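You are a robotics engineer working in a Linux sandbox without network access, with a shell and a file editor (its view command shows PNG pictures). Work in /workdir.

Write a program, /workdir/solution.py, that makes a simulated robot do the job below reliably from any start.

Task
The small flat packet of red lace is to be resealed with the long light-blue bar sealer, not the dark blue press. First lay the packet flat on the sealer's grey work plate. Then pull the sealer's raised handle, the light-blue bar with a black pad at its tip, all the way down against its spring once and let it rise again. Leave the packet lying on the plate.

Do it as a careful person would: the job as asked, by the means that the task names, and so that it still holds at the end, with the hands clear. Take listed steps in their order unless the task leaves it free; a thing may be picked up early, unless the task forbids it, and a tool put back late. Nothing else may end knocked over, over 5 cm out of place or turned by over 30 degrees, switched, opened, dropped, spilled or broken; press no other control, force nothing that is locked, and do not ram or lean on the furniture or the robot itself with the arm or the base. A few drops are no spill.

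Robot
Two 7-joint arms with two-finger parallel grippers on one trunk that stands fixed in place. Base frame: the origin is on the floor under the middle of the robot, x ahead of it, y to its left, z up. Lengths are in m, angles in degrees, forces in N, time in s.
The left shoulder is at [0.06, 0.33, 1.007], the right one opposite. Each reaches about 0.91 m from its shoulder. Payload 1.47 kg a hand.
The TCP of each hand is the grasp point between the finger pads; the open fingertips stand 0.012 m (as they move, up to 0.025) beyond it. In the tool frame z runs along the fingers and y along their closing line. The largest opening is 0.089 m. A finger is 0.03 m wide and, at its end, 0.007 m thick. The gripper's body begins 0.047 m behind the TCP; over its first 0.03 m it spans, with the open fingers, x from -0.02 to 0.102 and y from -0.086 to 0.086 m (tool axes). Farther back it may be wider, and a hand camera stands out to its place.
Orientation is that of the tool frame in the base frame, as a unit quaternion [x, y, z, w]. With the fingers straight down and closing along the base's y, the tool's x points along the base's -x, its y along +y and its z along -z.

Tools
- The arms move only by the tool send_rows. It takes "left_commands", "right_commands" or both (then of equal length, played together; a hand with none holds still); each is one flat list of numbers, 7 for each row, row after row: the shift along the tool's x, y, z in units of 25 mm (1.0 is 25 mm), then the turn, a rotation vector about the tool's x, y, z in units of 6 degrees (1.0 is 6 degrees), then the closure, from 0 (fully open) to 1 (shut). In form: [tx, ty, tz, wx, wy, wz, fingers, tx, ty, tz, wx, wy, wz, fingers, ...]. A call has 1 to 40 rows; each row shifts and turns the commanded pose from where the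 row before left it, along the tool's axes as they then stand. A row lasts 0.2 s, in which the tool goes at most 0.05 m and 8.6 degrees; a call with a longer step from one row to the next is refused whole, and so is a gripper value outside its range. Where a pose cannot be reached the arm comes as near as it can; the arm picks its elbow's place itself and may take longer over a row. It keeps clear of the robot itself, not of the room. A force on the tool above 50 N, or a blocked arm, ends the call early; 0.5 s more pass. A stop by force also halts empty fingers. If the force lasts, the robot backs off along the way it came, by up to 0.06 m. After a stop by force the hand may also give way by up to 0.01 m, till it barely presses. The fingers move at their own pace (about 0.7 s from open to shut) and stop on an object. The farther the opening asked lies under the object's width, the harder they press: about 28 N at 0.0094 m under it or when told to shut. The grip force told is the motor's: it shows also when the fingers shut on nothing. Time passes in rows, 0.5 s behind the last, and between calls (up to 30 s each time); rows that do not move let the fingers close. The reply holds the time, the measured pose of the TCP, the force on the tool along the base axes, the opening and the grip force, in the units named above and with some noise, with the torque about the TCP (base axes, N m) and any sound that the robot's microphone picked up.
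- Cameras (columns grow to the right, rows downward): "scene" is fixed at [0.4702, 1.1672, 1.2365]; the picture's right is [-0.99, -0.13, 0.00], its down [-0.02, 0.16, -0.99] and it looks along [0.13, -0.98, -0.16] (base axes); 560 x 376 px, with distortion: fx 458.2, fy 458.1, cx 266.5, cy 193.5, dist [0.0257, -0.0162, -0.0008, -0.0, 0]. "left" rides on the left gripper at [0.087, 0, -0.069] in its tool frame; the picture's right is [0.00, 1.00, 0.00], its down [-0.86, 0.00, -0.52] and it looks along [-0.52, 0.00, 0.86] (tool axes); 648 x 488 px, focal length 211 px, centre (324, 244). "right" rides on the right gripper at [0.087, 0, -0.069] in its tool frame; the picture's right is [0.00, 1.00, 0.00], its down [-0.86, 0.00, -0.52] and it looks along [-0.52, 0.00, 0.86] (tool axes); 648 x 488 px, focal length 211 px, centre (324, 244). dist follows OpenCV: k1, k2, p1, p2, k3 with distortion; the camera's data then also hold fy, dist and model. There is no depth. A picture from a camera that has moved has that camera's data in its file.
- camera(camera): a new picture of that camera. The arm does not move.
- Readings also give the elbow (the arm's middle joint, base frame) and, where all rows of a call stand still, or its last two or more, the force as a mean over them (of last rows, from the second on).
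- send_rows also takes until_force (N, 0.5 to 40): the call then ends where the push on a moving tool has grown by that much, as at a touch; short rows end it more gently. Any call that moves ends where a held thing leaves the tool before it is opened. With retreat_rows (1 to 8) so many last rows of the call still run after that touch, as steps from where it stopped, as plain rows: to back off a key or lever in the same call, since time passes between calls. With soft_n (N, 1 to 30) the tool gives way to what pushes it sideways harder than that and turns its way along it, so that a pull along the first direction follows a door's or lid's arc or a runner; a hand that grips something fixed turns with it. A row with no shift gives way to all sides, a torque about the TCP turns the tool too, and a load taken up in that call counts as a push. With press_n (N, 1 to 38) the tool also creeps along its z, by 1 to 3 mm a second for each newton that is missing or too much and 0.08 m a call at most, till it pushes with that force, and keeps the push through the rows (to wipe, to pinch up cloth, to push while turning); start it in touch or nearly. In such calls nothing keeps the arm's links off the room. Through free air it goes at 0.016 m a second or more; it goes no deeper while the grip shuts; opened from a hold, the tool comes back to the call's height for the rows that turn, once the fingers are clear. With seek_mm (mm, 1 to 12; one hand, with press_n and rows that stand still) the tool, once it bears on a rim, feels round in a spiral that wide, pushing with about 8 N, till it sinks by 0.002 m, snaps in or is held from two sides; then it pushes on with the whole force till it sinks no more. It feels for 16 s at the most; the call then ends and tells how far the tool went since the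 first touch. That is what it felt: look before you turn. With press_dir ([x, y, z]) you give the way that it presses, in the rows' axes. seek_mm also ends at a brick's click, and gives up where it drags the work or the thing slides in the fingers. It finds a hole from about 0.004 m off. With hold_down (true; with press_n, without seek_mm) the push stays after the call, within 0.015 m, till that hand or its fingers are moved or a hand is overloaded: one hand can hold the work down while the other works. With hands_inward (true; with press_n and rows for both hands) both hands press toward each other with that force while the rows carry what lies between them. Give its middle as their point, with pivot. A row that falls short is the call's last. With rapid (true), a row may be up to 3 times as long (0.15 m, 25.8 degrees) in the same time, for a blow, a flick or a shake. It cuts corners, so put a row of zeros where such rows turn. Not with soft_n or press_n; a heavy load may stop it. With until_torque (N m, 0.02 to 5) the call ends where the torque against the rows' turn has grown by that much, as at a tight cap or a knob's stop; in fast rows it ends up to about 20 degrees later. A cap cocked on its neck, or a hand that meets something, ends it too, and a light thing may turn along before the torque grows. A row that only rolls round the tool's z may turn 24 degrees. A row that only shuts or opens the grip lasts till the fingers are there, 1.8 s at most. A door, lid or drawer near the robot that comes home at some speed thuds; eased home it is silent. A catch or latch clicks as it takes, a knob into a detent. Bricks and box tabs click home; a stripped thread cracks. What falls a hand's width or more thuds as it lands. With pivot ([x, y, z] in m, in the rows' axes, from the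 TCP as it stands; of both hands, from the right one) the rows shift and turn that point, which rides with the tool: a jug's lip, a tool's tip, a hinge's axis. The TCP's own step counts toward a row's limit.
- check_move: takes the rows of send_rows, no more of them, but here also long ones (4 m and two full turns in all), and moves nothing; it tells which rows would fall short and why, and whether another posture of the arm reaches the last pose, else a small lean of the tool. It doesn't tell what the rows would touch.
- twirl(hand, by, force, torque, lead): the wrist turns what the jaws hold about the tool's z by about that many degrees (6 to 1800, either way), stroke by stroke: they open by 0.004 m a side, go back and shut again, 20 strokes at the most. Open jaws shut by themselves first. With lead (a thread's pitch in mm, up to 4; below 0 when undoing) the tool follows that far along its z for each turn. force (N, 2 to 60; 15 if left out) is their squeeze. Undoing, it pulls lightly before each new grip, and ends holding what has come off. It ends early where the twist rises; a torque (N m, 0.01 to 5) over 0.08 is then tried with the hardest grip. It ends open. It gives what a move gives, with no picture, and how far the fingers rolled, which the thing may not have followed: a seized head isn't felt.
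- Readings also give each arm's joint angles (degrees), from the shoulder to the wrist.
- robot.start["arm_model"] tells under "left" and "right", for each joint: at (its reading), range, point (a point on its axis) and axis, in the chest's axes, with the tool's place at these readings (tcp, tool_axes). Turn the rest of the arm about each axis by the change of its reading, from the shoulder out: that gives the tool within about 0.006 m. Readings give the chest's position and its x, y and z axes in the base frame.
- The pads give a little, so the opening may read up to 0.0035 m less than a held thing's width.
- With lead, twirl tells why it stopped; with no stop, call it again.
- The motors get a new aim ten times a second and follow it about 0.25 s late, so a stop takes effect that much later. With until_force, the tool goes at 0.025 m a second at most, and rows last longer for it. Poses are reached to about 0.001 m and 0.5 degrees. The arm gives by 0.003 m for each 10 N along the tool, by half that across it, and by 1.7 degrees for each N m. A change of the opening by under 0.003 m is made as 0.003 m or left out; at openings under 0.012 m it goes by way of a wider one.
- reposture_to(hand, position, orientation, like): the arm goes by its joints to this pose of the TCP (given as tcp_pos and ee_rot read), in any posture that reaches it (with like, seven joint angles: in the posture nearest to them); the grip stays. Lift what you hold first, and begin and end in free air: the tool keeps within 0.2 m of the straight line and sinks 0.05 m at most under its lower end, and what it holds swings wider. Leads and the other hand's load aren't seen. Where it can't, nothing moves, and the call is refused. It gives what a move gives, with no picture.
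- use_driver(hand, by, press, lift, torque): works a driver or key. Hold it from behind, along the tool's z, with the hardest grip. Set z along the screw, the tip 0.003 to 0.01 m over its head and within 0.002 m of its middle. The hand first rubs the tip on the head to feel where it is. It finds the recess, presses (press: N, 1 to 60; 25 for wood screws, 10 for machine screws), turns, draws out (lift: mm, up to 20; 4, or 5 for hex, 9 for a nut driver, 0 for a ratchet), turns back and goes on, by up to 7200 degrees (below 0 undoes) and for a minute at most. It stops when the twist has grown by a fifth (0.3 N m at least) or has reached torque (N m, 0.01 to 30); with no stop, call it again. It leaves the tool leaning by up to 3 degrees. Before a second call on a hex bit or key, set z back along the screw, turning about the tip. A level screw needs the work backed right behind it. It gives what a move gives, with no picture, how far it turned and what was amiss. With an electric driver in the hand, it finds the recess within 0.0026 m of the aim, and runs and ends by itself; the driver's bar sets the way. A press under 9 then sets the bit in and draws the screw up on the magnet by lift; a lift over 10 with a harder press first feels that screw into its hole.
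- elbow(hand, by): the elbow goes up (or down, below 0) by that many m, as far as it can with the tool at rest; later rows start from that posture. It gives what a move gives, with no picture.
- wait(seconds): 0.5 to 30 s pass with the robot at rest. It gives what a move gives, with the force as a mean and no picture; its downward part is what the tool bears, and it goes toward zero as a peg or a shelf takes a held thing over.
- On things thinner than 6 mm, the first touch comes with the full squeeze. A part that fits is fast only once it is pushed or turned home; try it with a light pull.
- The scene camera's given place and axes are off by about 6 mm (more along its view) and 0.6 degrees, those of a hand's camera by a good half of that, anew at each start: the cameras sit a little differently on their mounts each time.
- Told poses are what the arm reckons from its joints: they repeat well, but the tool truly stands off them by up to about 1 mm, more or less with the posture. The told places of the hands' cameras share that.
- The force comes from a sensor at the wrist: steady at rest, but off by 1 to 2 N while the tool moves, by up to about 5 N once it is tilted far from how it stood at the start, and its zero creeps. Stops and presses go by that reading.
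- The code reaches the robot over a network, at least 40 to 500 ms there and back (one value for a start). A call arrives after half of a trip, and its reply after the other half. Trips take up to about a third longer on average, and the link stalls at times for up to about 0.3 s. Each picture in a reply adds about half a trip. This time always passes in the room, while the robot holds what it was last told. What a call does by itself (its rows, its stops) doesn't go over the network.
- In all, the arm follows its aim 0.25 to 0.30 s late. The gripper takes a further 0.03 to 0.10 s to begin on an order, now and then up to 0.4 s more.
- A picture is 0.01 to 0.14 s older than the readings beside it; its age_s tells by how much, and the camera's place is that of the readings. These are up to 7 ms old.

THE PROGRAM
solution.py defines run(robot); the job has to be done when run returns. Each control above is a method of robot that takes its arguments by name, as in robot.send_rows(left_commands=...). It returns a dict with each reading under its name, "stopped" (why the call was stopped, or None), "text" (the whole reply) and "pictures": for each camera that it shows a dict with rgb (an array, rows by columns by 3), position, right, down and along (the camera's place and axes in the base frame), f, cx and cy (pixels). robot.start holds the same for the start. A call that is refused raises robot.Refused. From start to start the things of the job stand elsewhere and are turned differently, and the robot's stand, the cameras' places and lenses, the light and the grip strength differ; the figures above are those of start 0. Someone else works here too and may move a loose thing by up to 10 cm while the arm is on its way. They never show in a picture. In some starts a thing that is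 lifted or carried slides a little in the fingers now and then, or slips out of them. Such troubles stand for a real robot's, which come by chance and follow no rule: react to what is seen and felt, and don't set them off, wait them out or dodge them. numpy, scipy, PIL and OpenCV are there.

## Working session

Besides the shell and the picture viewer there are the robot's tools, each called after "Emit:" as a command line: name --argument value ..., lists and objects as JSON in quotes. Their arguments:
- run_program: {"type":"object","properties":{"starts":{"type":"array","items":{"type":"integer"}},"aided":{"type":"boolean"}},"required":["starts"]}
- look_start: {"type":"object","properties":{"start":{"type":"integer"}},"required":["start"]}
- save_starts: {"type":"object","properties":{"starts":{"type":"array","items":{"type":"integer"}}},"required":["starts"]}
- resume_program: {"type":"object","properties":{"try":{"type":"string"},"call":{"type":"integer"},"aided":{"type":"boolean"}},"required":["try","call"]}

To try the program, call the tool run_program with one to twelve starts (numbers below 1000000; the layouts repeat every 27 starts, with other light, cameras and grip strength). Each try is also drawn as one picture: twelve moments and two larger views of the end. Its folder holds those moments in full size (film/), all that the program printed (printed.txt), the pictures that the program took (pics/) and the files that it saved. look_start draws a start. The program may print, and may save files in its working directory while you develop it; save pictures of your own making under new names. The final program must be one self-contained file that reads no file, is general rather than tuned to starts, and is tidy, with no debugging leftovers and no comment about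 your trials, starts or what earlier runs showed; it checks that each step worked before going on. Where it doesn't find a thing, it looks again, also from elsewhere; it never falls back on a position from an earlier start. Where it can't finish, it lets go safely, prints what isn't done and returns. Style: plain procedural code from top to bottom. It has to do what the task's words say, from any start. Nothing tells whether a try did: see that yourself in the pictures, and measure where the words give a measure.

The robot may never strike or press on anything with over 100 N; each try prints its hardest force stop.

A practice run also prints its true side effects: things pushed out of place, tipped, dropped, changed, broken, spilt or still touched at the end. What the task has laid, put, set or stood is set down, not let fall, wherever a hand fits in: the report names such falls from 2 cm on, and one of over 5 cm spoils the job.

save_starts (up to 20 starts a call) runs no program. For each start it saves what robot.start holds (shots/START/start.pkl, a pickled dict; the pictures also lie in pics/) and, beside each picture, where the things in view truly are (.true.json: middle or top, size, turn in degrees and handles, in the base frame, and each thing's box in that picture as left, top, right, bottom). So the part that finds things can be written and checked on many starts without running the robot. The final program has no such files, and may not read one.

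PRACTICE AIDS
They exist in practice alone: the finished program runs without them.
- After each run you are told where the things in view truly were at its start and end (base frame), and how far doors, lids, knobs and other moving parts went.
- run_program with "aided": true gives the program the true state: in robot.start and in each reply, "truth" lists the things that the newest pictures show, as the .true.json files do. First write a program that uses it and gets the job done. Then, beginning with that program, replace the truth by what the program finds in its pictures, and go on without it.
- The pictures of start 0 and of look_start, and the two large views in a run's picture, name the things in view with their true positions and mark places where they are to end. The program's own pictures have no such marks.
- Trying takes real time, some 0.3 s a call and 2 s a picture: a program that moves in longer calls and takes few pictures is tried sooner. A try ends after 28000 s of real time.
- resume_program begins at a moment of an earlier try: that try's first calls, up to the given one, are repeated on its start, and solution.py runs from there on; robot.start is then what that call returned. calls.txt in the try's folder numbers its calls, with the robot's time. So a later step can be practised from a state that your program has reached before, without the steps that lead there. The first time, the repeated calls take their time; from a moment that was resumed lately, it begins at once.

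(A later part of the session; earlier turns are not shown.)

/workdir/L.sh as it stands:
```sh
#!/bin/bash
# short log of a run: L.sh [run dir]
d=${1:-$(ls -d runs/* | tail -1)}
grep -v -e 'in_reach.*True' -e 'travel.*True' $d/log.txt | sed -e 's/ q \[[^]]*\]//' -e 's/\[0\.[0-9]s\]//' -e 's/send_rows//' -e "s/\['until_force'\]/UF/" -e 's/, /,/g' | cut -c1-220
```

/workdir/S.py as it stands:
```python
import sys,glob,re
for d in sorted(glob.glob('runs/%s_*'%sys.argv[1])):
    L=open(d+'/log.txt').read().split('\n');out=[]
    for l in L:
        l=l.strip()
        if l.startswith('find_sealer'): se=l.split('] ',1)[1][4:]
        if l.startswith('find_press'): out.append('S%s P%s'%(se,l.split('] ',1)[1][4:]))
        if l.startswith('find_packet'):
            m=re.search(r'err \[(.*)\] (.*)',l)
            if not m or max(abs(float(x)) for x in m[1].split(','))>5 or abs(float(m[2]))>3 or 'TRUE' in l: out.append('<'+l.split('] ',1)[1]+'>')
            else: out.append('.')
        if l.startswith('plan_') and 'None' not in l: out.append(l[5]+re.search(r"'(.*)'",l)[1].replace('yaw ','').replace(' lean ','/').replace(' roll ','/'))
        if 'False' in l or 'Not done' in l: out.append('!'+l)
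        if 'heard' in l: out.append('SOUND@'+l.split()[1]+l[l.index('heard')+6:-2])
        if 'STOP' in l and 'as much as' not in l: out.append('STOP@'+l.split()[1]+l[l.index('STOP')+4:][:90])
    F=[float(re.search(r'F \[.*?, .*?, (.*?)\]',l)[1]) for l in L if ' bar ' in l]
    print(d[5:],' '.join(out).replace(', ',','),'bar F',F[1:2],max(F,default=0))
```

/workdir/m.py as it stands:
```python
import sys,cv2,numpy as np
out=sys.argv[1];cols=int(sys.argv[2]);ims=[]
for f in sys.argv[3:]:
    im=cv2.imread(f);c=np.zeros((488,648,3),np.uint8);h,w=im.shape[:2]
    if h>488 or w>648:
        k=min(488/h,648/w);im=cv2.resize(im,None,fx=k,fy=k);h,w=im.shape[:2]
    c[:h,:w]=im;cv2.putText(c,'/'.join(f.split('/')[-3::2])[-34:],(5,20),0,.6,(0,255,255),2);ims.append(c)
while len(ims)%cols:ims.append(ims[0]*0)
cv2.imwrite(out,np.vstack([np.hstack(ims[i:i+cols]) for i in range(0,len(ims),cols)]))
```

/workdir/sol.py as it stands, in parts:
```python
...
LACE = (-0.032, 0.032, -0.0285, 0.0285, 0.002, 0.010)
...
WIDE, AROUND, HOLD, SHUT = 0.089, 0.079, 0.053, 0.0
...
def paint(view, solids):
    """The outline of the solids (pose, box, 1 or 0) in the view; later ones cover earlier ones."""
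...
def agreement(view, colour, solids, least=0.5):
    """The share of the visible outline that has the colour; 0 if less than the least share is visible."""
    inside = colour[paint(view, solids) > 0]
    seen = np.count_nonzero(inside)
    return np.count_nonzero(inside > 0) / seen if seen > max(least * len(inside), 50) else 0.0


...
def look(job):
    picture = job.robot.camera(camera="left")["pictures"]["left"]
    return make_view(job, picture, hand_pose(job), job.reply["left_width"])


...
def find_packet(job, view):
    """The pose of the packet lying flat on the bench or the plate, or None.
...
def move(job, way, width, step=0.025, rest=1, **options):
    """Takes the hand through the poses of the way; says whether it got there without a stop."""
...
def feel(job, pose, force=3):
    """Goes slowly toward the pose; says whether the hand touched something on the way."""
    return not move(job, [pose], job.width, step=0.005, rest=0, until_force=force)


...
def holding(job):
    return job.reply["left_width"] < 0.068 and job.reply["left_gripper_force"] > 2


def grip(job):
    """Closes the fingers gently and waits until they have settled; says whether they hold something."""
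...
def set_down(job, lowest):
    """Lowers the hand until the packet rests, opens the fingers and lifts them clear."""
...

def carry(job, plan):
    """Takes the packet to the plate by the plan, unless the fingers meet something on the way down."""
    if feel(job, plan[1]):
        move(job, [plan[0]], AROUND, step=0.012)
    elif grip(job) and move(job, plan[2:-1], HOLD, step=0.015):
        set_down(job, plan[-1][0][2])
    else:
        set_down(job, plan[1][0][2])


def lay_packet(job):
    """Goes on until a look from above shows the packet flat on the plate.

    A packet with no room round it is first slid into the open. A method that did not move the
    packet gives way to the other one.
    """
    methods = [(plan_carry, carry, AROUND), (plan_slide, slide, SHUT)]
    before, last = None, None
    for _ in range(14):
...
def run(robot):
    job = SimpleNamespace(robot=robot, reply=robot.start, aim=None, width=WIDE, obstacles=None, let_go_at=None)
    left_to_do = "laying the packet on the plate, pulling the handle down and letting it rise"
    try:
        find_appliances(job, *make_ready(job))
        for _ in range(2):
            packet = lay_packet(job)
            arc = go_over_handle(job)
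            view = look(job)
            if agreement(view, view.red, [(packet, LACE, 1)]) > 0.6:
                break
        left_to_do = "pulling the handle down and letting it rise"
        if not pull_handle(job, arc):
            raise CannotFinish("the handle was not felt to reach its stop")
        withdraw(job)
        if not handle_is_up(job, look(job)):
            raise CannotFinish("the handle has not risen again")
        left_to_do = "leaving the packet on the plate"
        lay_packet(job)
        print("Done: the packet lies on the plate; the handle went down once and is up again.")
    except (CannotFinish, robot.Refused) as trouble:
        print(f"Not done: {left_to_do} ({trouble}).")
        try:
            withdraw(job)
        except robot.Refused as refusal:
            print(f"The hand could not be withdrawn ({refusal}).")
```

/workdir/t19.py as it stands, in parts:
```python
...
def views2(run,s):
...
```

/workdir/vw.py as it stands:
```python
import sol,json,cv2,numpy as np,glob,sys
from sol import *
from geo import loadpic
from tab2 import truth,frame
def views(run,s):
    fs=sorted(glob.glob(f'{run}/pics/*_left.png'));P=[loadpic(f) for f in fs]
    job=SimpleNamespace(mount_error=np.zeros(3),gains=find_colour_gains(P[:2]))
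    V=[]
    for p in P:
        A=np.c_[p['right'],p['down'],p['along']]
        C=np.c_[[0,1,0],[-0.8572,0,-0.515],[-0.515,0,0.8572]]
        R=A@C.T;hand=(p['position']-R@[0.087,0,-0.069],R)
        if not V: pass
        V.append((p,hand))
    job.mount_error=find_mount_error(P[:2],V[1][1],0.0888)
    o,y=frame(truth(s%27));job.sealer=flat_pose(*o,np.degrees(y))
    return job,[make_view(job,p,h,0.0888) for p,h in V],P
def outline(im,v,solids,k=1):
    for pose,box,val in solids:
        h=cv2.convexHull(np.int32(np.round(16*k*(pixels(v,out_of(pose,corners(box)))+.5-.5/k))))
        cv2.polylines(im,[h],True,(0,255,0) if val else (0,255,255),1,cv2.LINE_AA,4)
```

```bash
cd /workdir && python3 S.py 028; ./L.sh runs/028_start1001 | grep -A4 -e 'wait' | cut -c1-170; python3 m.py view/a28.png 2 runs/027_start1006/pics/034_left.png runs/027_start1007/pics/035_left.png $(ls runs/027_start1003/pics/*left.png | sed -n '5p;6p'); cat t19.py
```

```text
028_start1001 S[-1.7,1.7,0.0] -0.4 P[-0.3,-1.2,0.0] -0.9 . s-24/29/-10 . s-24/29/-10 . c-75/9/-0 . c-76/9/-0 STOP@61.4 stopped in row 15 (left hand): the held thing left the tool; the commanded pose is now th . c-44/9/-0 . c-43/9/-0 . SOUND@121.2 thud . bar F [6.4] 25.5
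028_start1003 S[-1.0,2.7,0.0] -0.8 P[-0.7,-1.2,0.0] -1.8 . c15/9/-0 . c16/9/-0 . . bar F [3.8] 19.6
t 57.8 wait n=0  p [0.4036,0.2712,0.8873] F [-0.1,0.0,3.2] w 0.0552 g 6   
  grip True
t 61.4  n=40  p [0.4005,0.2719,0.9459] F [0.1,0.1,0.4] w 0.0524 g 0  STOP stopped in row 15 (left hand): the held thing left the tool; the commanded pose is now the measu
t 63.0  n=1  p [0.4005,0.2718,0.946] F [0.1,0.2,0.4] w 0.0784 g 0   
t 64.9  n=6  p [0.4004,0.2717,0.9962] F [0.1,-0.1,0.0] w 0.0784 g 0   
--
t 80.3 wait n=0  p [0.4019,0.2721,0.8865] F [0.1,0.5,3.4] w 0.0552 g 6   
  grip True
t 87.7  n=33  p [0.4904,0.5174,0.9638] F [0.0,0.4,0.1] w 0.0552 g 6   
t 89.3  n=5 UF p [0.4902,0.5173,0.9506] F [0.0,0.3,0.7] w 0.0552 g 6  STOP stopped in row 5 (left hand): the force on the tool changed by as much as was asked; the comman
t 90.5  n=1  p [0.4902,0.5173,0.9505] F [0.0,0.3,0.3] w 0.0788 g 0   
from vw import *
import re
C=np.c_[[0,1,0],[-0.8572,0,-0.515],[-0.515,0,0.8572]]
def views2(run,s):
    job,V,P=views(run,s);out=[]
    for p in P:
        R=np.c_[p['right'],p['down'],p['along']]@C.T;hand=(p['position']-R@[0.087,0,-0.069],R)
        best=None
        for w in (0.0888,0.079,0.0):
            v=plain_view(p,job.mount_error);m=paint(v,[(hand,b,1) for b in finger_boxes(w)[:4]])>0
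            d=p['rgb'][m].max(axis=1).mean()
            if best is None or d<best[0]: best=d,w
        out.append(make_view(job,p,hand,best[1]))
    return job,out,P
if __name__=='__main__':
  import time
  for run,s in [('runs/016_start22',22),('runs/016_start6',6),('runs/017_start22',22),('runs/017_start6',6),('runs/017_start0',0)]+[(r,int(r.split('start')[1])) for r in sorted(glob.glob('runs/01[35]_*'))]:
    job,V,P=views2(run,s)
    print(run[5:],end=' ')
    for i in range(5 if run[5:8]>'015' else 2,min(len(V),16)):
        t=time.time()
        F=[(np.round(into(job.sealer,p[0]),3).tolist(),round(float(f),2)) for w in white_maps(V[i]) for p,f in flat_fits(job,V[i],w,BACK) if np.linalg.norm(into(job.sealer,p[0])[:2]-[-.05,-.1])<.25 and f>.93 and agreement(V[i],w,[(p,BACK,1)])>.93]
        if F or run[5:8]>'015': print(i,max(F,key=lambda x:x[1]) if F else None,end='; ')
    print('%.1fs'%(time.time()-t))
```

View /workdir/view/a28.png

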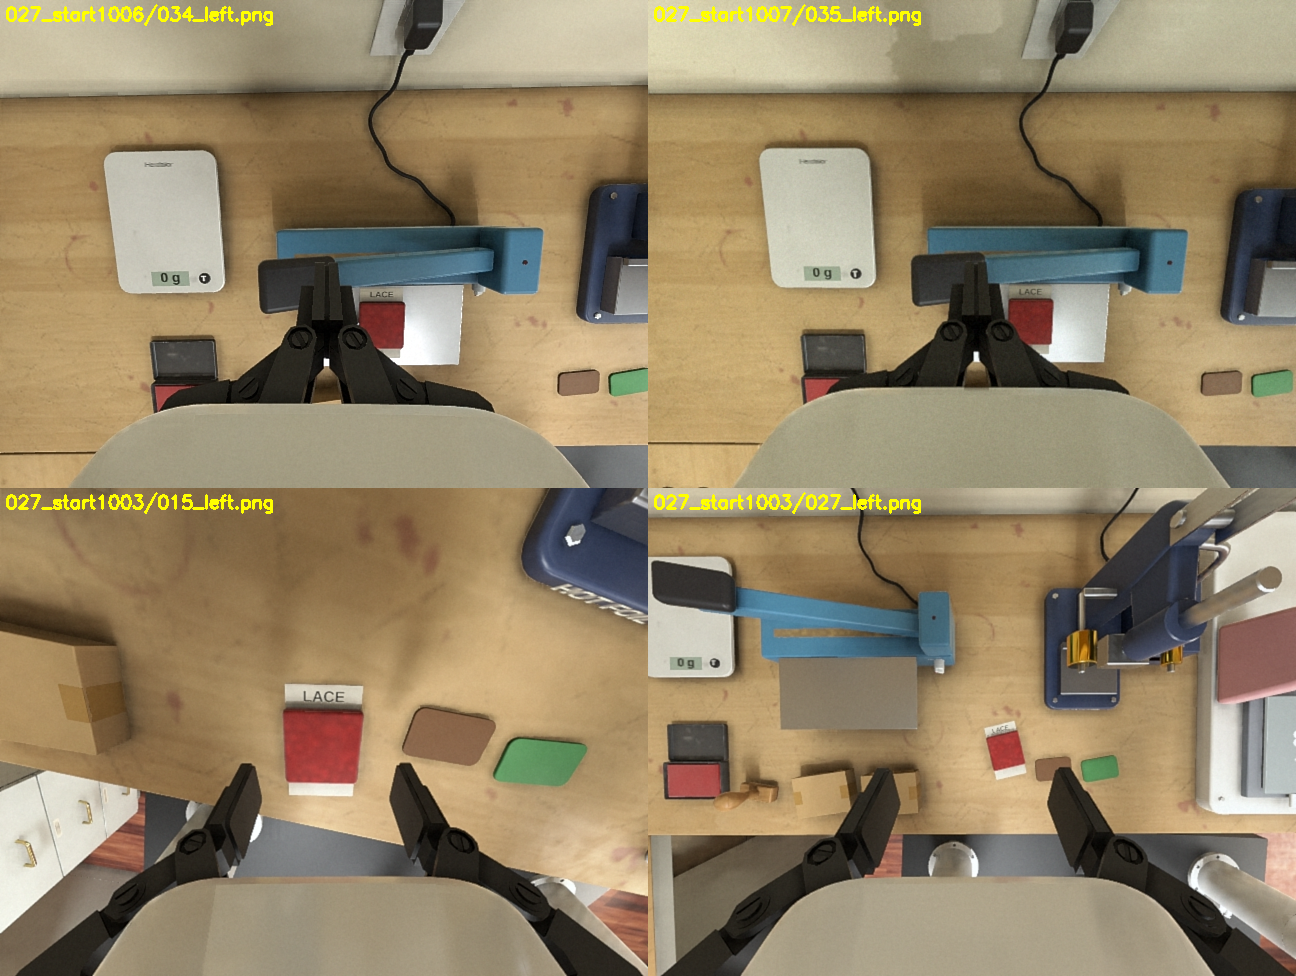

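```bash
cd /workdir && python3 - <<'EOF'
s=open('sol.py').read()
old=s[s.index('def carry(job, plan):'):s.index('def lay_packet(job):')]
new='''def carry(job, plan):
    """Takes the packet to the plate by the plan; at any mishap it lets go and lifts the hand clear."""
    if feel(job, plan[1]):
        print("The fingers met something on their way down; looking again.")
        move(job, [plan[0]], AROUND, step=0.012)
    elif not grip(job):
        print("The fingers missed the packet; looking again.")
        set_down(job, plan[1][0][2])
    elif not move(job, plan[2:-1], HOLD, step=0.015):
        print("The hand was stopped;" if holding(job) else "The packet slipped out;", "looking again.")
        set_down(job, plan[1][0][2])
    else:
        set_down(job, plan[-1][0][2])


'''
s=s.replace(old,new)
s=s.replace("if agreement(view, view.red, [(packet, LACE, 1)]) > 0.6:","if agreement(view, view.red, [(packet, LACE, 1)], least=0.1) > 0.6:")
open('sol.py','w').write(s)
EOF
cat vw.py | head -30
cat > t22.py <<'EOF'
from t19 import *
for s,i in ((1006,5),(1007,5)):
    job,V,P=views2('runs/027_start%d'%s,s%27)
    p=find_packet(job,V[i]);v=V[i+1]
    ins=v.red[paint(v,[(p,LACE,1)])>0]
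    print(s,np.count_nonzero(ins)/len(ins),agreement(v,v.red,[(p,LACE,1)],least=.1))
EOF
python3 t22.py
```

```text
import sol,json,cv2,numpy as np,glob,sys
from sol import *
from geo import loadpic
from tab2 import truth,frame
def views(run,s):
    fs=sorted(glob.glob(f'{run}/pics/*_left.png'));P=[loadpic(f) for f in fs]
    job=SimpleNamespace(mount_error=np.zeros(3),gains=find_colour_gains(P[:2]))
    V=[]
    for p in P:
        A=np.c_[p['right'],p['down'],p['along']]
        C=np.c_[[0,1,0],[-0.8572,0,-0.515],[-0.515,0,0.8572]]
        R=A@C.T;hand=(p['position']-R@[0.087,0,-0.069],R)
        if not V: pass
        V.append((p,hand))
    job.mount_error=find_mount_error(P[:2],V[1][1],0.0888)
    o,y=frame(truth(s%27));job.sealer=flat_pose(*o,np.degrees(y))
    return job,[make_view(job,p,h,0.0888) for p,h in V],P
def outline(im,v,solids,k=1):
    for pose,box,val in solids:
        h=cv2.convexHull(np.int32(np.round(16*k*(pixels(v,out_of(pose,corners(box)))+.5-.5/k))))
        cv2.polylines(im,[h],True,(0,255,0) if val else (0,255,255),1,cv2.LINE_AA,4)
1006 0.4632741238598176 0.9419689119170984
1007 0.4245754245754246 0.9588235294117647
```

```bash
cd /workdir && python3 - <<'EOF'
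s=open('sol.py').read()
s=s.replace('''        for _ in range(2):
            packet = lay_packet(job)
''','''        # If the lace does not show on the plate from over the handle, the hand goes back for a proper look.
        for _ in range(2):
            packet = lay_packet(job)
''')
open('sol.py','w').write(s)
import ast
t=ast.parse(s)
names={n.id for n in ast.walk(t) if isinstance(n,ast.Name) and isinstance(n.ctx,ast.Load)}
print('unused:',[n.name for n in t.body if isinstance(n,ast.FunctionDef) and n.name not in names],
 [x.id for n in t.body if isinstance(n,ast.Assign) for x in ast.walk(n.targets[0]) if isinstance(x,ast.Name) and x.id not in names])
EOF
awk 'length>120{print FILENAME": "FNR": "length}' sol.py; cp sol.py solution.py; cp sol.py sol_v029.py; echo $((2008%27))
```

```text
unused: ['run'] []
10
```

Emit:
run_program --starts '[2008,2009,2010,2011,2012,2013,2014,2015,2016]'

```text
start 2008: the program ran to its end; ended at 131 s after 66 calls; force stops 0; side effects: none; picture: runs/029_start2008/film.png
truly, at the start (base frame, m): lace pack middle [0.671, 0.276, 0.865], turned 115.0 degrees; sealer jaw top [0.665, 0.576, 0.92], turned -85.0 degrees; impulse sealer bar middle [0.728, 0.6, 0.99], turned to -0.0 degrees (shut 0.0, open 18.0); leather tag middle [0.527, 0.109, 0.862], turned -75.0 degrees; hot foil press lever middle [0.736, 0.166, 1.234], turned to -0.0 degrees (shut 0.0, open 62.0)
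truly, at the end (base frame, m): lace pack middle [0.637, 0.576, 0.924], turned 94.0 degrees; sealer jaw top [0.665, 0.576, 0.92], turned -85.0 degrees; impulse sealer bar middle [0.728, 0.6, 0.99], turned to -0.0 degrees (shut 0.0, open 18.0); taped kraft box middle [0.455, 0.504, 0.875], turned -81.0 degrees; impulse sealer timer dial middle [0.692, 0.428, 0.9], turned to 0.0 degrees (shut 0.0, open 120.0); taped kraft box middle [0.445, 0.629, 0.875], turned -77.0 degrees; impulse sealer middle [0.671, 0.562, 0.912], turned -85.0 degrees; rubber stamp middle [0.434, 0.763, 0.899], turned -95.0 degrees; hot foil press ram middle [0.708, 0.163, 1.0], slid to -0.0 (shut -0.002, open 0.058); leather tag middle [0.52, 0.198, 0.862], turned -80.0 degrees; hot foil press lever middle [0.736, 0.166, 1.234], turned to -0.0 degrees (shut 0.0, open 62.0); impulse sealer cord middle [0.888, 0.553, 0.882]; parcel scale tare button middle [0.672, 0.848, 0.879], slid to -0.0 (shut 0.0, open 0.002); embossing folder middle [0.596, -0.207, 0.909], turned to -0.0 degrees (shut 0.0, open 80.0); impulse sealer plug middle [0.96, 0.585, 0.99], turned -85.0 degrees
truly, parts that move: impulse sealer bar turns from 0 (shut) to 18 (open) degrees: -0 at the start, -0 to 18 on the way, -0 at the end; hot foil press lever turns from 0 (shut) to 62 (open) degrees: -0 at the start, -0 to -0 on the way, -0 at the end; embossing folder turns from 0 (shut) to 80 (open) degrees: -0 at the start, -0 to -0 on the way, -0 at the end; hot foil press ram slides from -2 (shut) to 58 (open) mm: -0 at the start, -0 to -0 on the way, -0 at the end; impulse sealer timer dial turns from 0 (shut) to 120 (open) degrees: 0 at the start, 0 to 0 on the way, 0 at the end; hot foil press power switch slides from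 0 (shut) to 16 (open) mm: 0 at the start, 0 to 0 on the way, 0 at the end; parcel scale tare button slides from 0 (shut) to 2 (open) mm: -0 at the start, -0 to -0 on the way, -0 at the end; poly tubing drawer slides from 0 (shut) to 336 (open) mm: 0 at the start, 0 to 0 on the way, 0 at the end
Done: the packet lies on the plate; the handle went down once and is up again.

start 2009: the program ran to its end; ended at 90 s after 63 calls; force stops 0; side effects: none; picture: runs/029_start2009/film.png
truly, at the start (base frame, m): lace pack middle [0.471, 0.302, 0.865], turned 96.0 degrees; sealer jaw top [0.495, 0.525, 0.92], turned -88.0 degrees; impulse sealer bar middle [0.559, 0.546, 0.99], turned to -0.0 degrees (shut 0.0, open 18.0); hot foil press lever middle [0.549, 0.112, 1.234], turned to -0.0 degrees (shut 0.0, open 62.0); hot foil press ram middle [0.522, 0.111, 1.0], slid to -0.0 (shut -0.002, open 0.058); leather tag middle [0.338, 0.064, 0.862], turned -78.0 degrees; hot foil press power switch middle [0.566, 0.006, 0.937], slid to 0.0 (shut 0.0, open 0.016); leather tag middle [0.335, 0.153, 0.862], turned -83.0 degrees; embossing folder middle [0.394, -0.254, 0.909], turned to -0.0 degrees (shut 0.0, open 80.0); embossing roller sliding bed middle [0.401, -0.254, 0.897], slid to 0.0 (shut 0.0, open 0.285)
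truly, at the end (base frame, m): lace pack middle [0.469, 0.527, 0.925], turned 92.0 degrees; sealer jaw top [0.495, 0.525, 0.92], turned -88.0 degrees; impulse sealer bar middle [0.559, 0.546, 0.99], turned to -0.0 degrees (shut 0.0, open 18.0); taped kraft box middle [0.282, 0.462, 0.875], turned -84.0 degrees; impulse sealer timer dial middle [0.516, 0.376, 0.9], turned to 0.0 degrees (shut 0.0, open 120.0); taped kraft box middle [0.277, 0.586, 0.875], turned -80.0 degrees; impulse sealer middle [0.501, 0.51, 0.912], turned -88.0 degrees; rubber stamp middle [0.272, 0.721, 0.899], turned -98.0 degrees; embossing folder middle [0.394, -0.254, 0.909], turned to -0.0 degrees (shut 0.0, open 80.0); embossing roller crank middle [0.548, -0.408, 1.003], turned to 0.0 degrees (shut 0.0, open 360.0); embossing roller sliding bed middle [0.401, -0.254, 0.897], slid to 0.0 (shut 0.0, open 0.285); embossing roller roller middle [0.541, -0.249, 0.936], turned to 0.0 degrees (shut 0.0, open 360.0); hot foil press ram middle [0.522, 0.111, 1.0], slid to -0.0 (shut -0.002, open 0.058); leather tag middle [0.335, 0.153, 0.862], turned -83.0 degrees; hot foil press lever middle [0.549, 0.112, 1.234], turned to -0.0 degrees (shut 0.0, open 62.0); impulse sealer cord middle [0.716, 0.493, 0.882]
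truly, parts that move: impulse sealer bar turns from 0 (shut) to 18 (open) degrees: -0 at the start, -0 to 18 on the way, -0 at the end; hot foil press lever turns from 0 (shut) to 62 (open) degrees: -0 at the start, -0 to -0 on the way, -0 at the end; hot foil press ram slides from -2 (shut) to 58 (open) mm: -0 at the start, -0 to -0 on the way, -0 at the end; hot foil press power switch slides from 0 (shut) to 16 (open) mm: 0 at the start, 0 to 0 on the way, 0 at the end; embossing folder turns from 0 (shut) to 80 (open) degrees: -0 at the start, -0 to -0 on the way, -0 at the end; embossing roller sliding bed slides from 0 (shut) to 285 (open) mm: 0 at the start, 0 to 0 on the way, 0 at the end; embossing roller crank turns from 0 (shut) to 360 (open) degrees: 0 at the start, 0 to 0 on the way, 0 at the end; embossing roller roller turns from 0 (shut) to 360 (open) degrees: 0 at the start, 0 to 0 on the way, 0 at the end
The packet slipped out; looking again.
Done: the packet lies on the plate; the handle went down once and is up again.

start 2010: the program ran to its end; ended at 147 s after 80 calls; force stops 0; side effects: none; picture: runs/029_start2010/film.png
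truly, at the start (base frame, m): lace pack middle [0.802, 0.208, 0.865], turned 21.0 degrees; sealer jaw top [0.641, 0.503, 0.92], turned -94.0 degrees; impulse sealer bar middle [0.707, 0.516, 0.99], turned to -0.0 degrees (shut 0.0, open 18.0); embossing roller crank middle [0.588, -0.431, 1.003], turned to 0.0 degrees (shut 0.0, open 360.0); embossing folder middle [0.453, -0.261, 0.909], turned to -0.0 degrees (shut 0.0, open 80.0); embossing roller sliding bed middle [0.46, -0.261, 0.897], slid to 0.0 (shut 0.0, open 0.285); taped kraft box middle [0.423, 0.463, 0.875], turned -90.0 degrees; taped kraft box middle [0.432, 0.588, 0.875], turned -86.0 degrees; embossing roller roller middle [0.6, -0.271, 0.936], turned to 0.0 degrees (shut 0.0, open 360.0)
truly, at the end (base frame, m): lace pack middle [0.613, 0.505, 0.924], turned 84.0 degrees; sealer jaw top [0.641, 0.503, 0.92], turned -94.0 degrees; impulse sealer bar middle [0.707, 0.516, 0.99], turned to -0.0 degrees (shut 0.0, open 18.0); taped kraft box middle [0.423, 0.463, 0.875], turned -90.0 degrees; impulse sealer timer dial middle [0.645, 0.352, 0.9], turned to 0.0 degrees (shut 0.0, open 120.0); taped kraft box middle [0.432, 0.588, 0.875], turned -86.0 degrees; impulse sealer middle [0.645, 0.487, 0.912], turned -94.0 degrees; embossing roller crank middle [0.588, -0.431, 1.003], turned to 0.0 degrees (shut 0.0, open 360.0); rubber stamp middle [0.442, 0.723, 0.899], turned -104.0 degrees; embossing folder middle [0.453, -0.261, 0.909], turned to -0.0 degrees (shut 0.0, open 80.0); embossing roller sliding bed middle [0.46, -0.261, 0.897], slid to 0.0 (shut 0.0, open 0.285); leather tag middle [0.44, 0.151, 0.862], turned -89.0 degrees; hot foil press ram middle [0.621, 0.088, 1.0], slid to -0.0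 (shut -0.002, open 0.058); embossing roller roller middle [0.6, -0.271, 0.936], turned to 0.0 degrees (shut 0.0, open 360.0); hot foil press lever middle [0.648, 0.086, 1.234], turned to -0.0 degrees (shut 0.0, open 62.0); impulse sealer cord middle [0.858, 0.445, 0.882]
truly, parts that move: impulse sealer bar turns from 0 (shut) to 18 (open) degrees: -0 at the start, -0 to 18 on the way, -0 at the end; embossing roller crank turns from 0 (shut) to 360 (open) degrees: 0 at the start, 0 to 0 on the way, 0 at the end; embossing folder turns from 0 (shut) to 80 (open) degrees: -0 at the start, -0 to -0 on the way, -0 at the end; embossing roller sliding bed slides from 0 (shut) to 285 (open) mm: 0 at the start, 0 to 0 on the way, 0 at the end; embossing roller roller turns from 0 (shut) to 360 (open) degrees: 0 at the start, 0 to 0 on the way, 0 at the end; hot foil press lever turns from 0 (shut) to 62 (open) degrees: -0 at the start, -0 to -0 on the way, -0 at the end; hot foil press ram slides from -2 (shut) to 58 (open) mm: -0 at the start, -0 to -0 on the way, -0 at the end; impulse sealer timer dial turns from 0 (shut) to 120 (open) degrees: 0 at the start, 0 to 0 on the way, 0 at the end
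Done: the packet lies on the plate; the handle went down once and is up again.

start 2011: the program ran to its end; ended at 124 s after 65 calls; force stops 0; side effects: none; picture: runs/029_start2011/film.png
truly, at the start (base frame, m): lace pack middle [0.599, 0.174, 0.865], turned -23.0 degrees; sealer jaw top [0.575, 0.46, 0.92], turned -93.0 degrees; impulse sealer bar middle [0.641, 0.475, 0.99], turned to -0.0 degrees (shut 0.0, open 18.0); embossing roller crank middle [0.536, -0.474, 1.003], turned to 0.0 degrees (shut 0.0, open 360.0); embossing folder middle [0.398, -0.306, 0.909], turned to -0.0 degrees (shut 0.0, open 80.0); embossing roller sliding bed middle [0.405, -0.307, 0.897], slid to 0.0 (shut 0.0, open 0.285); embossing roller roller middle [0.545, -0.315, 0.936], turned to 0.0 degrees (shut 0.0, open 360.0); hot foil press lever middle [0.588, 0.043, 1.234], turned to -0.0 degrees (shut 0.0, open 62.0); taped kraft box middle [0.357, 0.417, 0.875], turned -89.0 degrees; leather tag middle [0.379, 0.106, 0.862], turned -88.0 degrees
truly, at the end (base frame, m): lace pack middle [0.548, 0.46, 0.925], turned -94.0 degrees; sealer jaw top [0.575, 0.46, 0.92], turned -93.0 degrees; impulse sealer bar middle [0.641, 0.475, 0.99], turned to -0.0 degrees (shut 0.0, open 18.0); taped kraft box middle [0.357, 0.417, 0.875], turned -89.0 degrees; embossing roller crank middle [0.536, -0.474, 1.003], turned to 0.0 degrees (shut 0.0, open 360.0); impulse sealer timer dial middle [0.581, 0.309, 0.9], turned to 0.0 degrees (shut 0.0, open 120.0); taped kraft box middle [0.364, 0.542, 0.875], turned -85.0 degrees; impulse sealer middle [0.579, 0.444, 0.912], turned -93.0 degrees; embossing folder middle [0.398, -0.306, 0.909], turned to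 -0.0 degrees (shut 0.0, open 80.0); embossing roller sliding bed middle [0.405, -0.307, 0.897], slid to 0.0 (shut 0.0, open 0.285); embossing roller roller middle [0.545, -0.315, 0.936], turned to 0.0 degrees (shut 0.0, open 360.0); rubber stamp middle [0.372, 0.677, 0.899], turned -103.0 degrees; leather tag middle [0.379, 0.106, 0.862], turned -88.0 degrees; hot foil press ram middle [0.561, 0.045, 1.0], slid to -0.0 (shut -0.002, open 0.058); hot foil press lever middle [0.588, 0.043, 1.234], turned to -0.0 degrees (shut 0.0, open 62.0); impulse sealer cord middle [0.792, 0.406, 0.882]
truly, parts that move: impulse sealer bar turns from 0 (shut) to 18 (open) degrees: -0 at the start, -0 to 18 on the way, -0 at the end; embossing roller crank turns from 0 (shut) to 360 (open) degrees: 0 at the start, 0 to 0 on the way, 0 at the end; embossing folder turns from 0 (shut) to 80 (open) degrees: -0 at the start, -0 to -0 on the way, -0 at the end; embossing roller sliding bed slides from 0 (shut) to 285 (open) mm: 0 at the start, 0 to 0 on the way, 0 at the end; embossing roller roller turns from 0 (shut) to 360 (open) degrees: 0 at the start, 0 to 0 on the way, 0 at the end; hot foil press lever turns from 0 (shut) to 62 (open) degrees: -0 at the start, -0 to -0 on the way, -0 at the end; impulse sealer timer dial turns from 0 (shut) to 120 (open) degrees: 0 at the start, 0 to 0 on the way, 0 at the end; hot foil press ram slides from -2 (shut) to 58 (open) mm: -0 at the start, -0 to -0 on the way, -0 at the end
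Done: the packet lies on the plate; the handle went down once and is up again.

start 2012: the program ran to its end; ended at 139 s after 65 calls; force stops 0; side effects: none; picture: runs/029_start2012/film.png
truly, at the start (base frame, m): lace pack middle [0.606, 0.181, 0.865], turned -87.0 degrees; sealer jaw top [0.554, 0.491, 0.92], turned -92.0 degrees; impulse sealer bar middle [0.62, 0.507, 0.99], turned to -0.0 degrees (shut 0.0, open 18.0); embossing roller crank middle [0.536, -0.444, 1.003], turned to 0.0 degrees (shut 0.0, open 360.0); embossing folder middle [0.395, -0.279, 0.909], turned to -0.0 degrees (shut 0.0, open 80.0); embossing roller sliding bed middle [0.402, -0.279, 0.897], slid to 0.0 (shut 0.0, open 0.285); embossing roller roller middle [0.542, -0.284, 0.936], turned to 0.0 degrees (shut 0.0, open 360.0); taped kraft box middle [0.338, 0.443, 0.875], turned -88.0 degrees; taped kraft box middle [0.342, 0.568, 0.875], turned -84.0 degrees; impulse sealer timer dial middle [0.564, 0.34, 0.9], turned to 0.0 degrees (shut 0.0, open 120.0); impulse sealer middle [0.559, 0.476, 0.912], turned -92.0 degrees; ribbon reel middle [0.763, 0.421, 1.431], turned -93.0 degrees; ribbon reel middle [0.765, 0.511, 1.431], turned -92.0 degrees; hot foil press lever middle [0.577, 0.075, 1.234], turned to -0.0 degrees (shut 0.0, open 62.0); rubber stamp middle [0.347, 0.703, 0.899], turned -102.0 degrees; ribbon reel middle [0.776, 0.604, 1.431], turned -91.0 degrees
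truly, at the end (base frame, m): lace pack middle [0.525, 0.493, 0.924], turned -93.0 degrees; sealer jaw top [0.554, 0.491, 0.92], turned -92.0 degrees; impulse sealer bar middle [0.62, 0.507, 0.99], turned to -0.0 degrees (shut 0.0, open 18.0); taped kraft box middle [0.338, 0.443, 0.875], turned -88.0 degrees; embossing roller crank middle [0.536, -0.444, 1.003], turned to 0.0 degrees (shut 0.0, open 360.0); impulse sealer timer dial middle [0.564, 0.34, 0.9], turned to 0.0 degrees (shut 0.0, open 120.0); taped kraft box middle [0.342, 0.568, 0.875], turned -84.0 degrees; impulse sealer middle [0.559, 0.476, 0.912], turned -92.0 degrees; embossing folder middle [0.395, -0.279, 0.909], turned to -0.0 degrees (shut 0.0, open 80.0); embossing roller sliding bed middle [0.402, -0.279, 0.897], slid to 0.0 (shut 0.0, open 0.285); embossing roller roller middle [0.542, -0.284, 0.936], turned to 0.0 degrees (shut 0.0, open 360.0); rubber stamp middle [0.347, 0.703, 0.899], turned -102.0 degrees; hot foil press ram middle [0.55, 0.076, 1.0], slid to -0.0 (shut -0.002, open 0.058); leather tag middle [0.366, 0.132, 0.862], turned -87.0 degrees; hot foil press lever middle [0.577, 0.075, 1.234], turned to -0.0 degrees (shut 0.0, open 62.0); impulse sealer cord middle [0.773, 0.441, 0.882]
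truly, parts that move: impulse sealer bar turns from 0 (shut) to 18 (open) degrees: -0 at the start, -0 to 18 on the way, -0 at the end; embossing roller crank turns from 0 (shut) to 360 (open) degrees: 0 at the start, 0 to 0 on the way, 0 at the end; embossing folder turns from 0 (shut) to 80 (open) degrees: -0 at the start, -0 to -0 on the way, -0 at the end; embossing roller sliding bed slides from 0 (shut) to 285 (open) mm: 0 at the start, 0 to 0 on the way, 0 at the end; embossing roller roller turns from 0 (shut) to 360 (open) degrees: 0 at the start, 0 to 0 on the way, 0 at the end; impulse sealer timer dial turns from 0 (shut) to 120 (open) degrees: 0 at the start, 0 to 0 on the way, 0 at the end; hot foil press lever turns from 0 (shut) to 62 (open) degrees: -0 at the start, -0 to -0 on the way, -0 at the end; hot foil press ram slides from -2 (shut) to 58 (open) mm: -0 at the start, -0 to -0 on the way, -0 at the end
Done: the packet lies on the plate; the handle went down once and is up again.

start 2013: the program ran to its end; ended at 74 s after 48 calls; force stops 0; side effects: none; picture: runs/029_start2013/film.png
truly, at the start (base frame, m): lace pack middle [0.394, 0.273, 0.865], turned -101.0 degrees; sealer jaw top [0.576, 0.437, 0.92], turned -96.0 degrees; impulse sealer bar middle [0.643, 0.449, 0.99], turned to -0.0 degrees (shut 0.0, open 18.0); hot foil press lever middle [0.571, 0.02, 1.234], turned to -0.0 degrees (shut 0.0, open 62.0); hot foil press ram middle [0.544, 0.023, 1.0], slid to -0.0 (shut -0.002, open 0.058); leather tag middle [0.356, 0.002, 0.862], turned -86.0 degrees; leather tag middle [0.365, 0.092, 0.862], turned -91.0 degrees; taped kraft box middle [0.357, 0.404, 0.875], turned -92.0 degrees; hot foil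 press power switch middle [0.572, -0.087, 0.937], slid to 0.0 (shut 0.0, open 0.016)
truly, at the end (base frame, m): lace pack middle [0.549, 0.443, 0.924], turned -96.0 degrees; sealer jaw top [0.576, 0.437, 0.92], turned -96.0 degrees; impulse sealer bar middle [0.643, 0.449, 0.99], turned to -0.0 degrees (shut 0.0, open 18.0); taped kraft box middle [0.357, 0.404, 0.875], turned -92.0 degrees; taped kraft box middle [0.369, 0.529, 0.875], turned -88.0 degrees; impulse sealer timer dial middle [0.576, 0.286, 0.9], turned to 0.0 degrees (shut 0.0, open 120.0); impulse sealer middle [0.58, 0.422, 0.912], turned -96.0 degrees; embossing folder middle [0.366, -0.32, 0.909], turned to -0.0 degrees (shut 0.0, open 80.0); embossing roller sliding bed middle [0.372, -0.321, 0.897], slid to 0.0 (shut 0.0, open 0.285); embossing roller crank middle [0.495, -0.494, 1.003], turned to 0.0 degrees (shut 0.0, open 360.0); rubber stamp middle [0.383, 0.663, 0.899], turned -106.0 degrees; embossing roller roller middle [0.512, -0.335, 0.936], turned to 0.0 degrees (shut 0.0, open 360.0); leather tag middle [0.365, 0.092, 0.862], turned -91.0 degrees; hot foil press ram middle [0.544, 0.023, 1.0], slid to -0.0 (shut -0.002, open 0.058); hot foil press lever middle [0.571, 0.02, 1.234], turned to -0.0 degrees (shut 0.0, open 62.0); impulse sealer cord middle [0.791, 0.373, 0.882]
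truly, parts that move: impulse sealer bar turns from 0 (shut) to 18 (open) degrees: -0 at the start, -0 to 18 on the way, -0 at the end; hot foil press lever turns from 0 (shut) to 62 (open) degrees: -0 at the start, -0 to -0 on the way, -0 at the end; hot foil press ram slides from -2 (shut) to 58 (open) mm: -0 at the start, -0 to -0 on the way, -0 at the end; hot foil press power switch slides from 0 (shut) to 16 (open) mm: 0 at the start, 0 to 0 on the way, 0 at the end; embossing folder turns from 0 (shut) to 80 (open) degrees: -0 at the start, -0 to -0 on the way, -0 at the end; embossing roller sliding bed slides from 0 (shut) to 285 (open) mm: 0 at the start, 0 to 0 on the way, 0 at the end; embossing roller crank turns from 0 (shut) to 360 (open) degrees: 0 at the start, 0 to 0 on the way, 0 at the end; embossing roller roller turns from 0 (shut) to 360 (open) degrees: 0 at the start, 0 to 0 on the way, 0 at the end
Done: the packet lies on the plate; the handle went down once and is up again.

start 2014: the program ran to its end; ended at 103 s after 62 calls; force stops 0; side effects: none; picture: runs/029_start2014/film.png
truly, at the start (base frame, m): lace pack middle [0.306, 0.258, 0.865], turned 16.0 degrees; sealer jaw top [0.515, 0.442, 0.92], turned -93.0 degrees; impulse sealer bar middle [0.581, 0.457, 0.99], turned to -0.0 degrees (shut 0.0, open 18.0); hot foil press lever middle [0.532, 0.025, 1.234], turned to -0.0 degrees (shut 0.0, open 62.0); hot foil press ram middle [0.504, 0.027, 1.0], slid to -0.0 (shut -0.002, open 0.058); leather tag middle [0.322, 0.086, 0.862], turned -88.0 degrees; leather tag middle [0.318, -0.004, 0.862], turned -83.0 degrees; hot foil press power switch middle [0.539, -0.082, 0.937], slid to 0.0 (shut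 0.0, open 0.016); impulse sealer timer dial middle [0.522, 0.291, 0.9], turned to 0.0 degrees (shut 0.0, open 120.0); taped kraft box middle [0.297, 0.397, 0.875], turned -89.0 degrees
truly, at the end (base frame, m): lace pack middle [0.486, 0.442, 0.924], turned 87.0 degrees; sealer jaw top [0.515, 0.442, 0.92], turned -93.0 degrees; impulse sealer bar middle [0.581, 0.457, 0.99], turned to -0.0 degrees (shut 0.0, open 18.0); taped kraft box middle [0.297, 0.397, 0.875], turned -89.0 degrees; impulse sealer timer dial middle [0.522, 0.291, 0.9], turned to 0.0 degrees (shut 0.0, open 120.0); taped kraft box middle [0.304, 0.522, 0.875], turned -85.0 degrees; impulse sealer middle [0.519, 0.426, 0.912], turned -93.0 degrees; embossing folder middle [0.345, -0.326, 0.909], turned to -0.0 degrees (shut 0.0, open 80.0); embossing roller sliding bed middle [0.352, -0.326, 0.897], slid to 0.0 (shut 0.0, open 0.285); embossing roller crank middle [0.484, -0.493, 1.003], turned to 0.0 degrees (shut 0.0, open 360.0); embossing roller roller middle [0.491, -0.333, 0.936], turned to 0.0 degrees (shut 0.0, open 360.0); rubber stamp middle [0.31, 0.657, 0.899], turned -103.0 degrees; hot foil press lever middle [0.532, 0.025, 1.234], turned to -0.0 degrees (shut 0.0, open 62.0); hot foil press ram middle [0.504, 0.027, 1.0], slid to -0.0 (shut -0.002, open 0.058); leather tag middle [0.322, 0.086, 0.862], turned -88.0 degrees; impulse sealer cord middle [0.733, 0.389, 0.882]
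truly, parts that move: impulse sealer bar turns from 0 (shut) to 18 (open) degrees: -0 at the start, -0 to 18 on the way, -0 at the end; hot foil press lever turns from 0 (shut) to 62 (open) degrees: -0 at the start, -0 to -0 on the way, -0 at the end; hot foil press ram slides from -2 (shut) to 58 (open) mm: -0 at the start, -0 to -0 on the way, -0 at the end; hot foil press power switch slides from 0 (shut) to 16 (open) mm: 0 at the start, 0 to 0 on the way, 0 at the end; impulse sealer timer dial turns from 0 (shut) to 120 (open) degrees: 0 at the start, 0 to 0 on the way, 0 at the end; embossing folder turns from 0 (shut) to 80 (open) degrees: -0 at the start, -0 to -0 on the way, -0 at the end; embossing roller sliding bed slides from 0 (shut) to 285 (open) mm: 0 at the start, 0 to 0 on the way, 0 at the end; embossing roller crank turns from 0 (shut) to 360 (open) degrees: 0 at the start, 0 to 0 on the way, 0 at the end
The fingers met something on their way down; looking again.
Done: the packet lies on the plate; the handle went down once and is up again.

start 2015: the program ran to its end; ended at 117 s after 66 calls; force stops 0; side effects: none; picture: runs/029_start2015/film.png
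truly, at the start (base frame, m): lace pack middle [0.52, 0.256, 0.865], turned 109.0 degrees; sealer jaw top [0.457, 0.493, 0.92], turned -87.0 degrees; impulse sealer bar middle [0.521, 0.515, 0.99], turned to -0.0 degrees (shut 0.0, open 18.0); hot foil press lever middle [0.517, 0.081, 1.234], turned to -0.0 degrees (shut 0.0, open 62.0); hot foil press ram middle [0.49, 0.079, 1.0], slid to -0.0 (shut -0.002, open 0.058); leather tag middle [0.307, 0.029, 0.862], turned -77.0 degrees; leather tag middle [0.302, 0.119, 0.862], turned -82.0 degrees; hot foil press power switch middle [0.536, -0.025, 0.937], slid to 0.0 (shut 0.0, open 0.016); taped kraft box middle [0.245, 0.426, 0.875], turned -83.0 degrees; impulse sealer timer dial middle [0.48, 0.344, 0.9], turned to 0.0 degrees (shut 0.0, open 120.0); taped kraft box middle [0.238, 0.551, 0.875], turned -79.0 degrees; impulse sealer middle [0.463, 0.478, 0.912], turned -87.0 degrees
truly, at the end (base frame, m): lace pack middle [0.431, 0.492, 0.925], turned 93.0 degrees; sealer jaw top [0.457, 0.493, 0.92], turned -87.0 degrees; impulse sealer bar middle [0.521, 0.515, 0.99], turned to -0.0 degrees (shut 0.0, open 18.0); taped kraft box middle [0.245, 0.426, 0.875], turned -83.0 degrees; impulse sealer timer dial middle [0.48, 0.344, 0.9], turned to 0.0 degrees (shut 0.0, open 120.0); taped kraft box middle [0.238, 0.551, 0.875], turned -79.0 degrees; impulse sealer middle [0.463, 0.478, 0.912], turned -87.0 degrees; embossing folder middle [0.368, -0.288, 0.909], turned to -0.0 degrees (shut 0.0, open 80.0); embossing roller sliding bed middle [0.375, -0.288, 0.897], slid to 0.0 (shut 0.0, open 0.285); embossing roller crank middle [0.524, -0.439, 1.003], turned to 0.0 degrees (shut 0.0, open 360.0); rubber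 stamp middle [0.231, 0.686, 0.899], turned -97.0 degrees; embossing roller roller middle [0.515, -0.28, 0.936], turned to 0.0 degrees (shut 0.0, open 360.0); hot foil press ram middle [0.49, 0.079, 1.0], slid to -0.0 (shut -0.002, open 0.058); leather tag middle [0.302, 0.119, 0.862], turned -82.0 degrees; hot foil press lever middle [0.517, 0.081, 1.234], turned to -0.0 degrees (shut 0.0, open 62.0); impulse sealer cord middle [0.679, 0.464, 0.882]
truly, parts that move: impulse sealer bar turns from 0 (shut) to 18 (open) degrees: -0 at the start, -0 to 18 on the way, -0 at the end; hot foil press lever turns from 0 (shut) to 62 (open) degrees: -0 at the start, -0 to -0 on the way, -0 at the end; hot foil press ram slides from -2 (shut) to 58 (open) mm: -0 at the start, -0 to -0 on the way, -0 at the end; hot foil press power switch slides from 0 (shut) to 16 (open) mm: 0 at the start, 0 to 0 on the way, 0 at the end; impulse sealer timer dial turns from 0 (shut) to 120 (open) degrees: 0 at the start, 0 to 0 on the way, 0 at the end; embossing folder turns from 0 (shut) to 80 (open) degrees: -0 at the start, -0 to -0 on the way, -0 at the end; embossing roller sliding bed slides from 0 (shut) to 285 (open) mm: 0 at the start, 0 to 0 on the way, 0 at the end; embossing roller crank turns from 0 (shut) to 360 (open) degrees: 0 at the start, 0 to 0 on the way, 0 at the end
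Done: the packet lies on the plate; the handle went down once and is up again.

start 2016: the program ran to its end; ended at 103 s after 64 calls; force stops 0; side effects: none; picture: runs/029_start2016/film.png
truly, at the start (base frame, m): lace pack middle [0.308, 0.349, 0.865], turned -9.0 degrees; sealer jaw top [0.5, 0.562, 0.92], turned -85.0 degrees; impulse sealer bar middle [0.563, 0.586, 0.99], turned to -0.0 degrees (shut 0.0, open 18.0); hot foil press lever middle [0.572, 0.152, 1.234], turned to -0.0 degrees (shut 0.0, open 62.0); hot foil press ram middle [0.545, 0.149, 1.0], slid to -0.0 (shut -0.002, open 0.058); leather tag middle [0.364, 0.094, 0.862], turned -75.0 degrees; leather tag middle [0.356, 0.184, 0.862], turned -80.0 degrees; hot foil press power switch middle [0.594, 0.046, 0.937], slid to 0.0 (shut 0.0, open 0.016); embossing folder middle [0.434, -0.221, 0.909], turned to -0.0 degrees (shut 0.0, open 80.0); embossing roller sliding bed middle [0.44, -0.221, 0.897], slid to 0.0 (shut 0.0, open 0.285); embossing roller roller middle [0.58, -0.209, 0.936], turned to 0.0 degrees (shut 0.0, open 360.0)
truly, at the end (base frame, m): lace pack middle [0.472, 0.561, 0.924], turned -86.0 degrees; sealer jaw top [0.5, 0.562, 0.92], turned -85.0 degrees; impulse sealer bar middle [0.563, 0.586, 0.99], turned to -0.0 degrees (shut 0.0, open 18.0); taped kraft box middle [0.29, 0.489, 0.875], turned -81.0 degrees; impulse sealer timer dial middle [0.527, 0.414, 0.9], turned to 0.0 degrees (shut 0.0, open 120.0); taped kraft box middle [0.28, 0.614, 0.875], turned -77.0 degrees; impulse sealer middle [0.506, 0.547, 0.912], turned -85.0 degrees; embossing folder middle [0.434, -0.221, 0.909], turned to -0.0 degrees (shut 0.0, open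 80.0); rubber stamp middle [0.268, 0.748, 0.899], turned -95.0 degrees; embossing roller sliding bed middle [0.44, -0.221, 0.897], slid to 0.0 (shut 0.0, open 0.285); embossing roller crank middle [0.593, -0.368, 1.003], turned to 0.0 degrees (shut 0.0, open 360.0); embossing roller roller middle [0.58, -0.209, 0.936], turned to 0.0 degrees (shut 0.0, open 360.0); leather tag middle [0.356, 0.184, 0.862], turned -80.0 degrees; hot foil press ram middle [0.545, 0.149, 1.0], slid to -0.0 (shut -0.002, open 0.058); hot foil press lever middle [0.572, 0.152, 1.234], turned to -0.0 degrees (shut 0.0, open 62.0); impulse sealer cord middle [0.723, 0.539, 0.882]
truly, parts that move: impulse sealer bar turns from 0 (shut) to 18 (open) degrees: -0 at the start, -0 to 18 on the way, -0 at the end; hot foil press lever turns from 0 (shut) to 62 (open) degrees: -0 at the start, -0 to -0 on the way, -0 at the end; hot foil press ram slides from -2 (shut) to 58 (open) mm: -0 at the start, -0 to -0 on the way, -0 at the end; hot foil press power switch slides from 0 (shut) to 16 (open) mm: 0 at the start, 0 to 0 on the way, 0 at the end; embossing folder turns from 0 (shut) to 80 (open) degrees: -0 at the start, -0 to -0 on the way, -0 at the end; embossing roller sliding bed slides from 0 (shut) to 285 (open) mm: 0 at the start, 0 to 0 on the way, 0 at the end; embossing roller roller turns from 0 (shut) to 360 (open) degrees: 0 at the start, 0 to 0 on the way, 0 at the end; embossing roller crank turns from 0 (shut) to 360 (open) degrees: 0 at the start, 0 to 0 on the way, 0 at the end
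The packet slipped out; looking again.
Done: the packet lies on the plate; the handle went down once and is up again.
```

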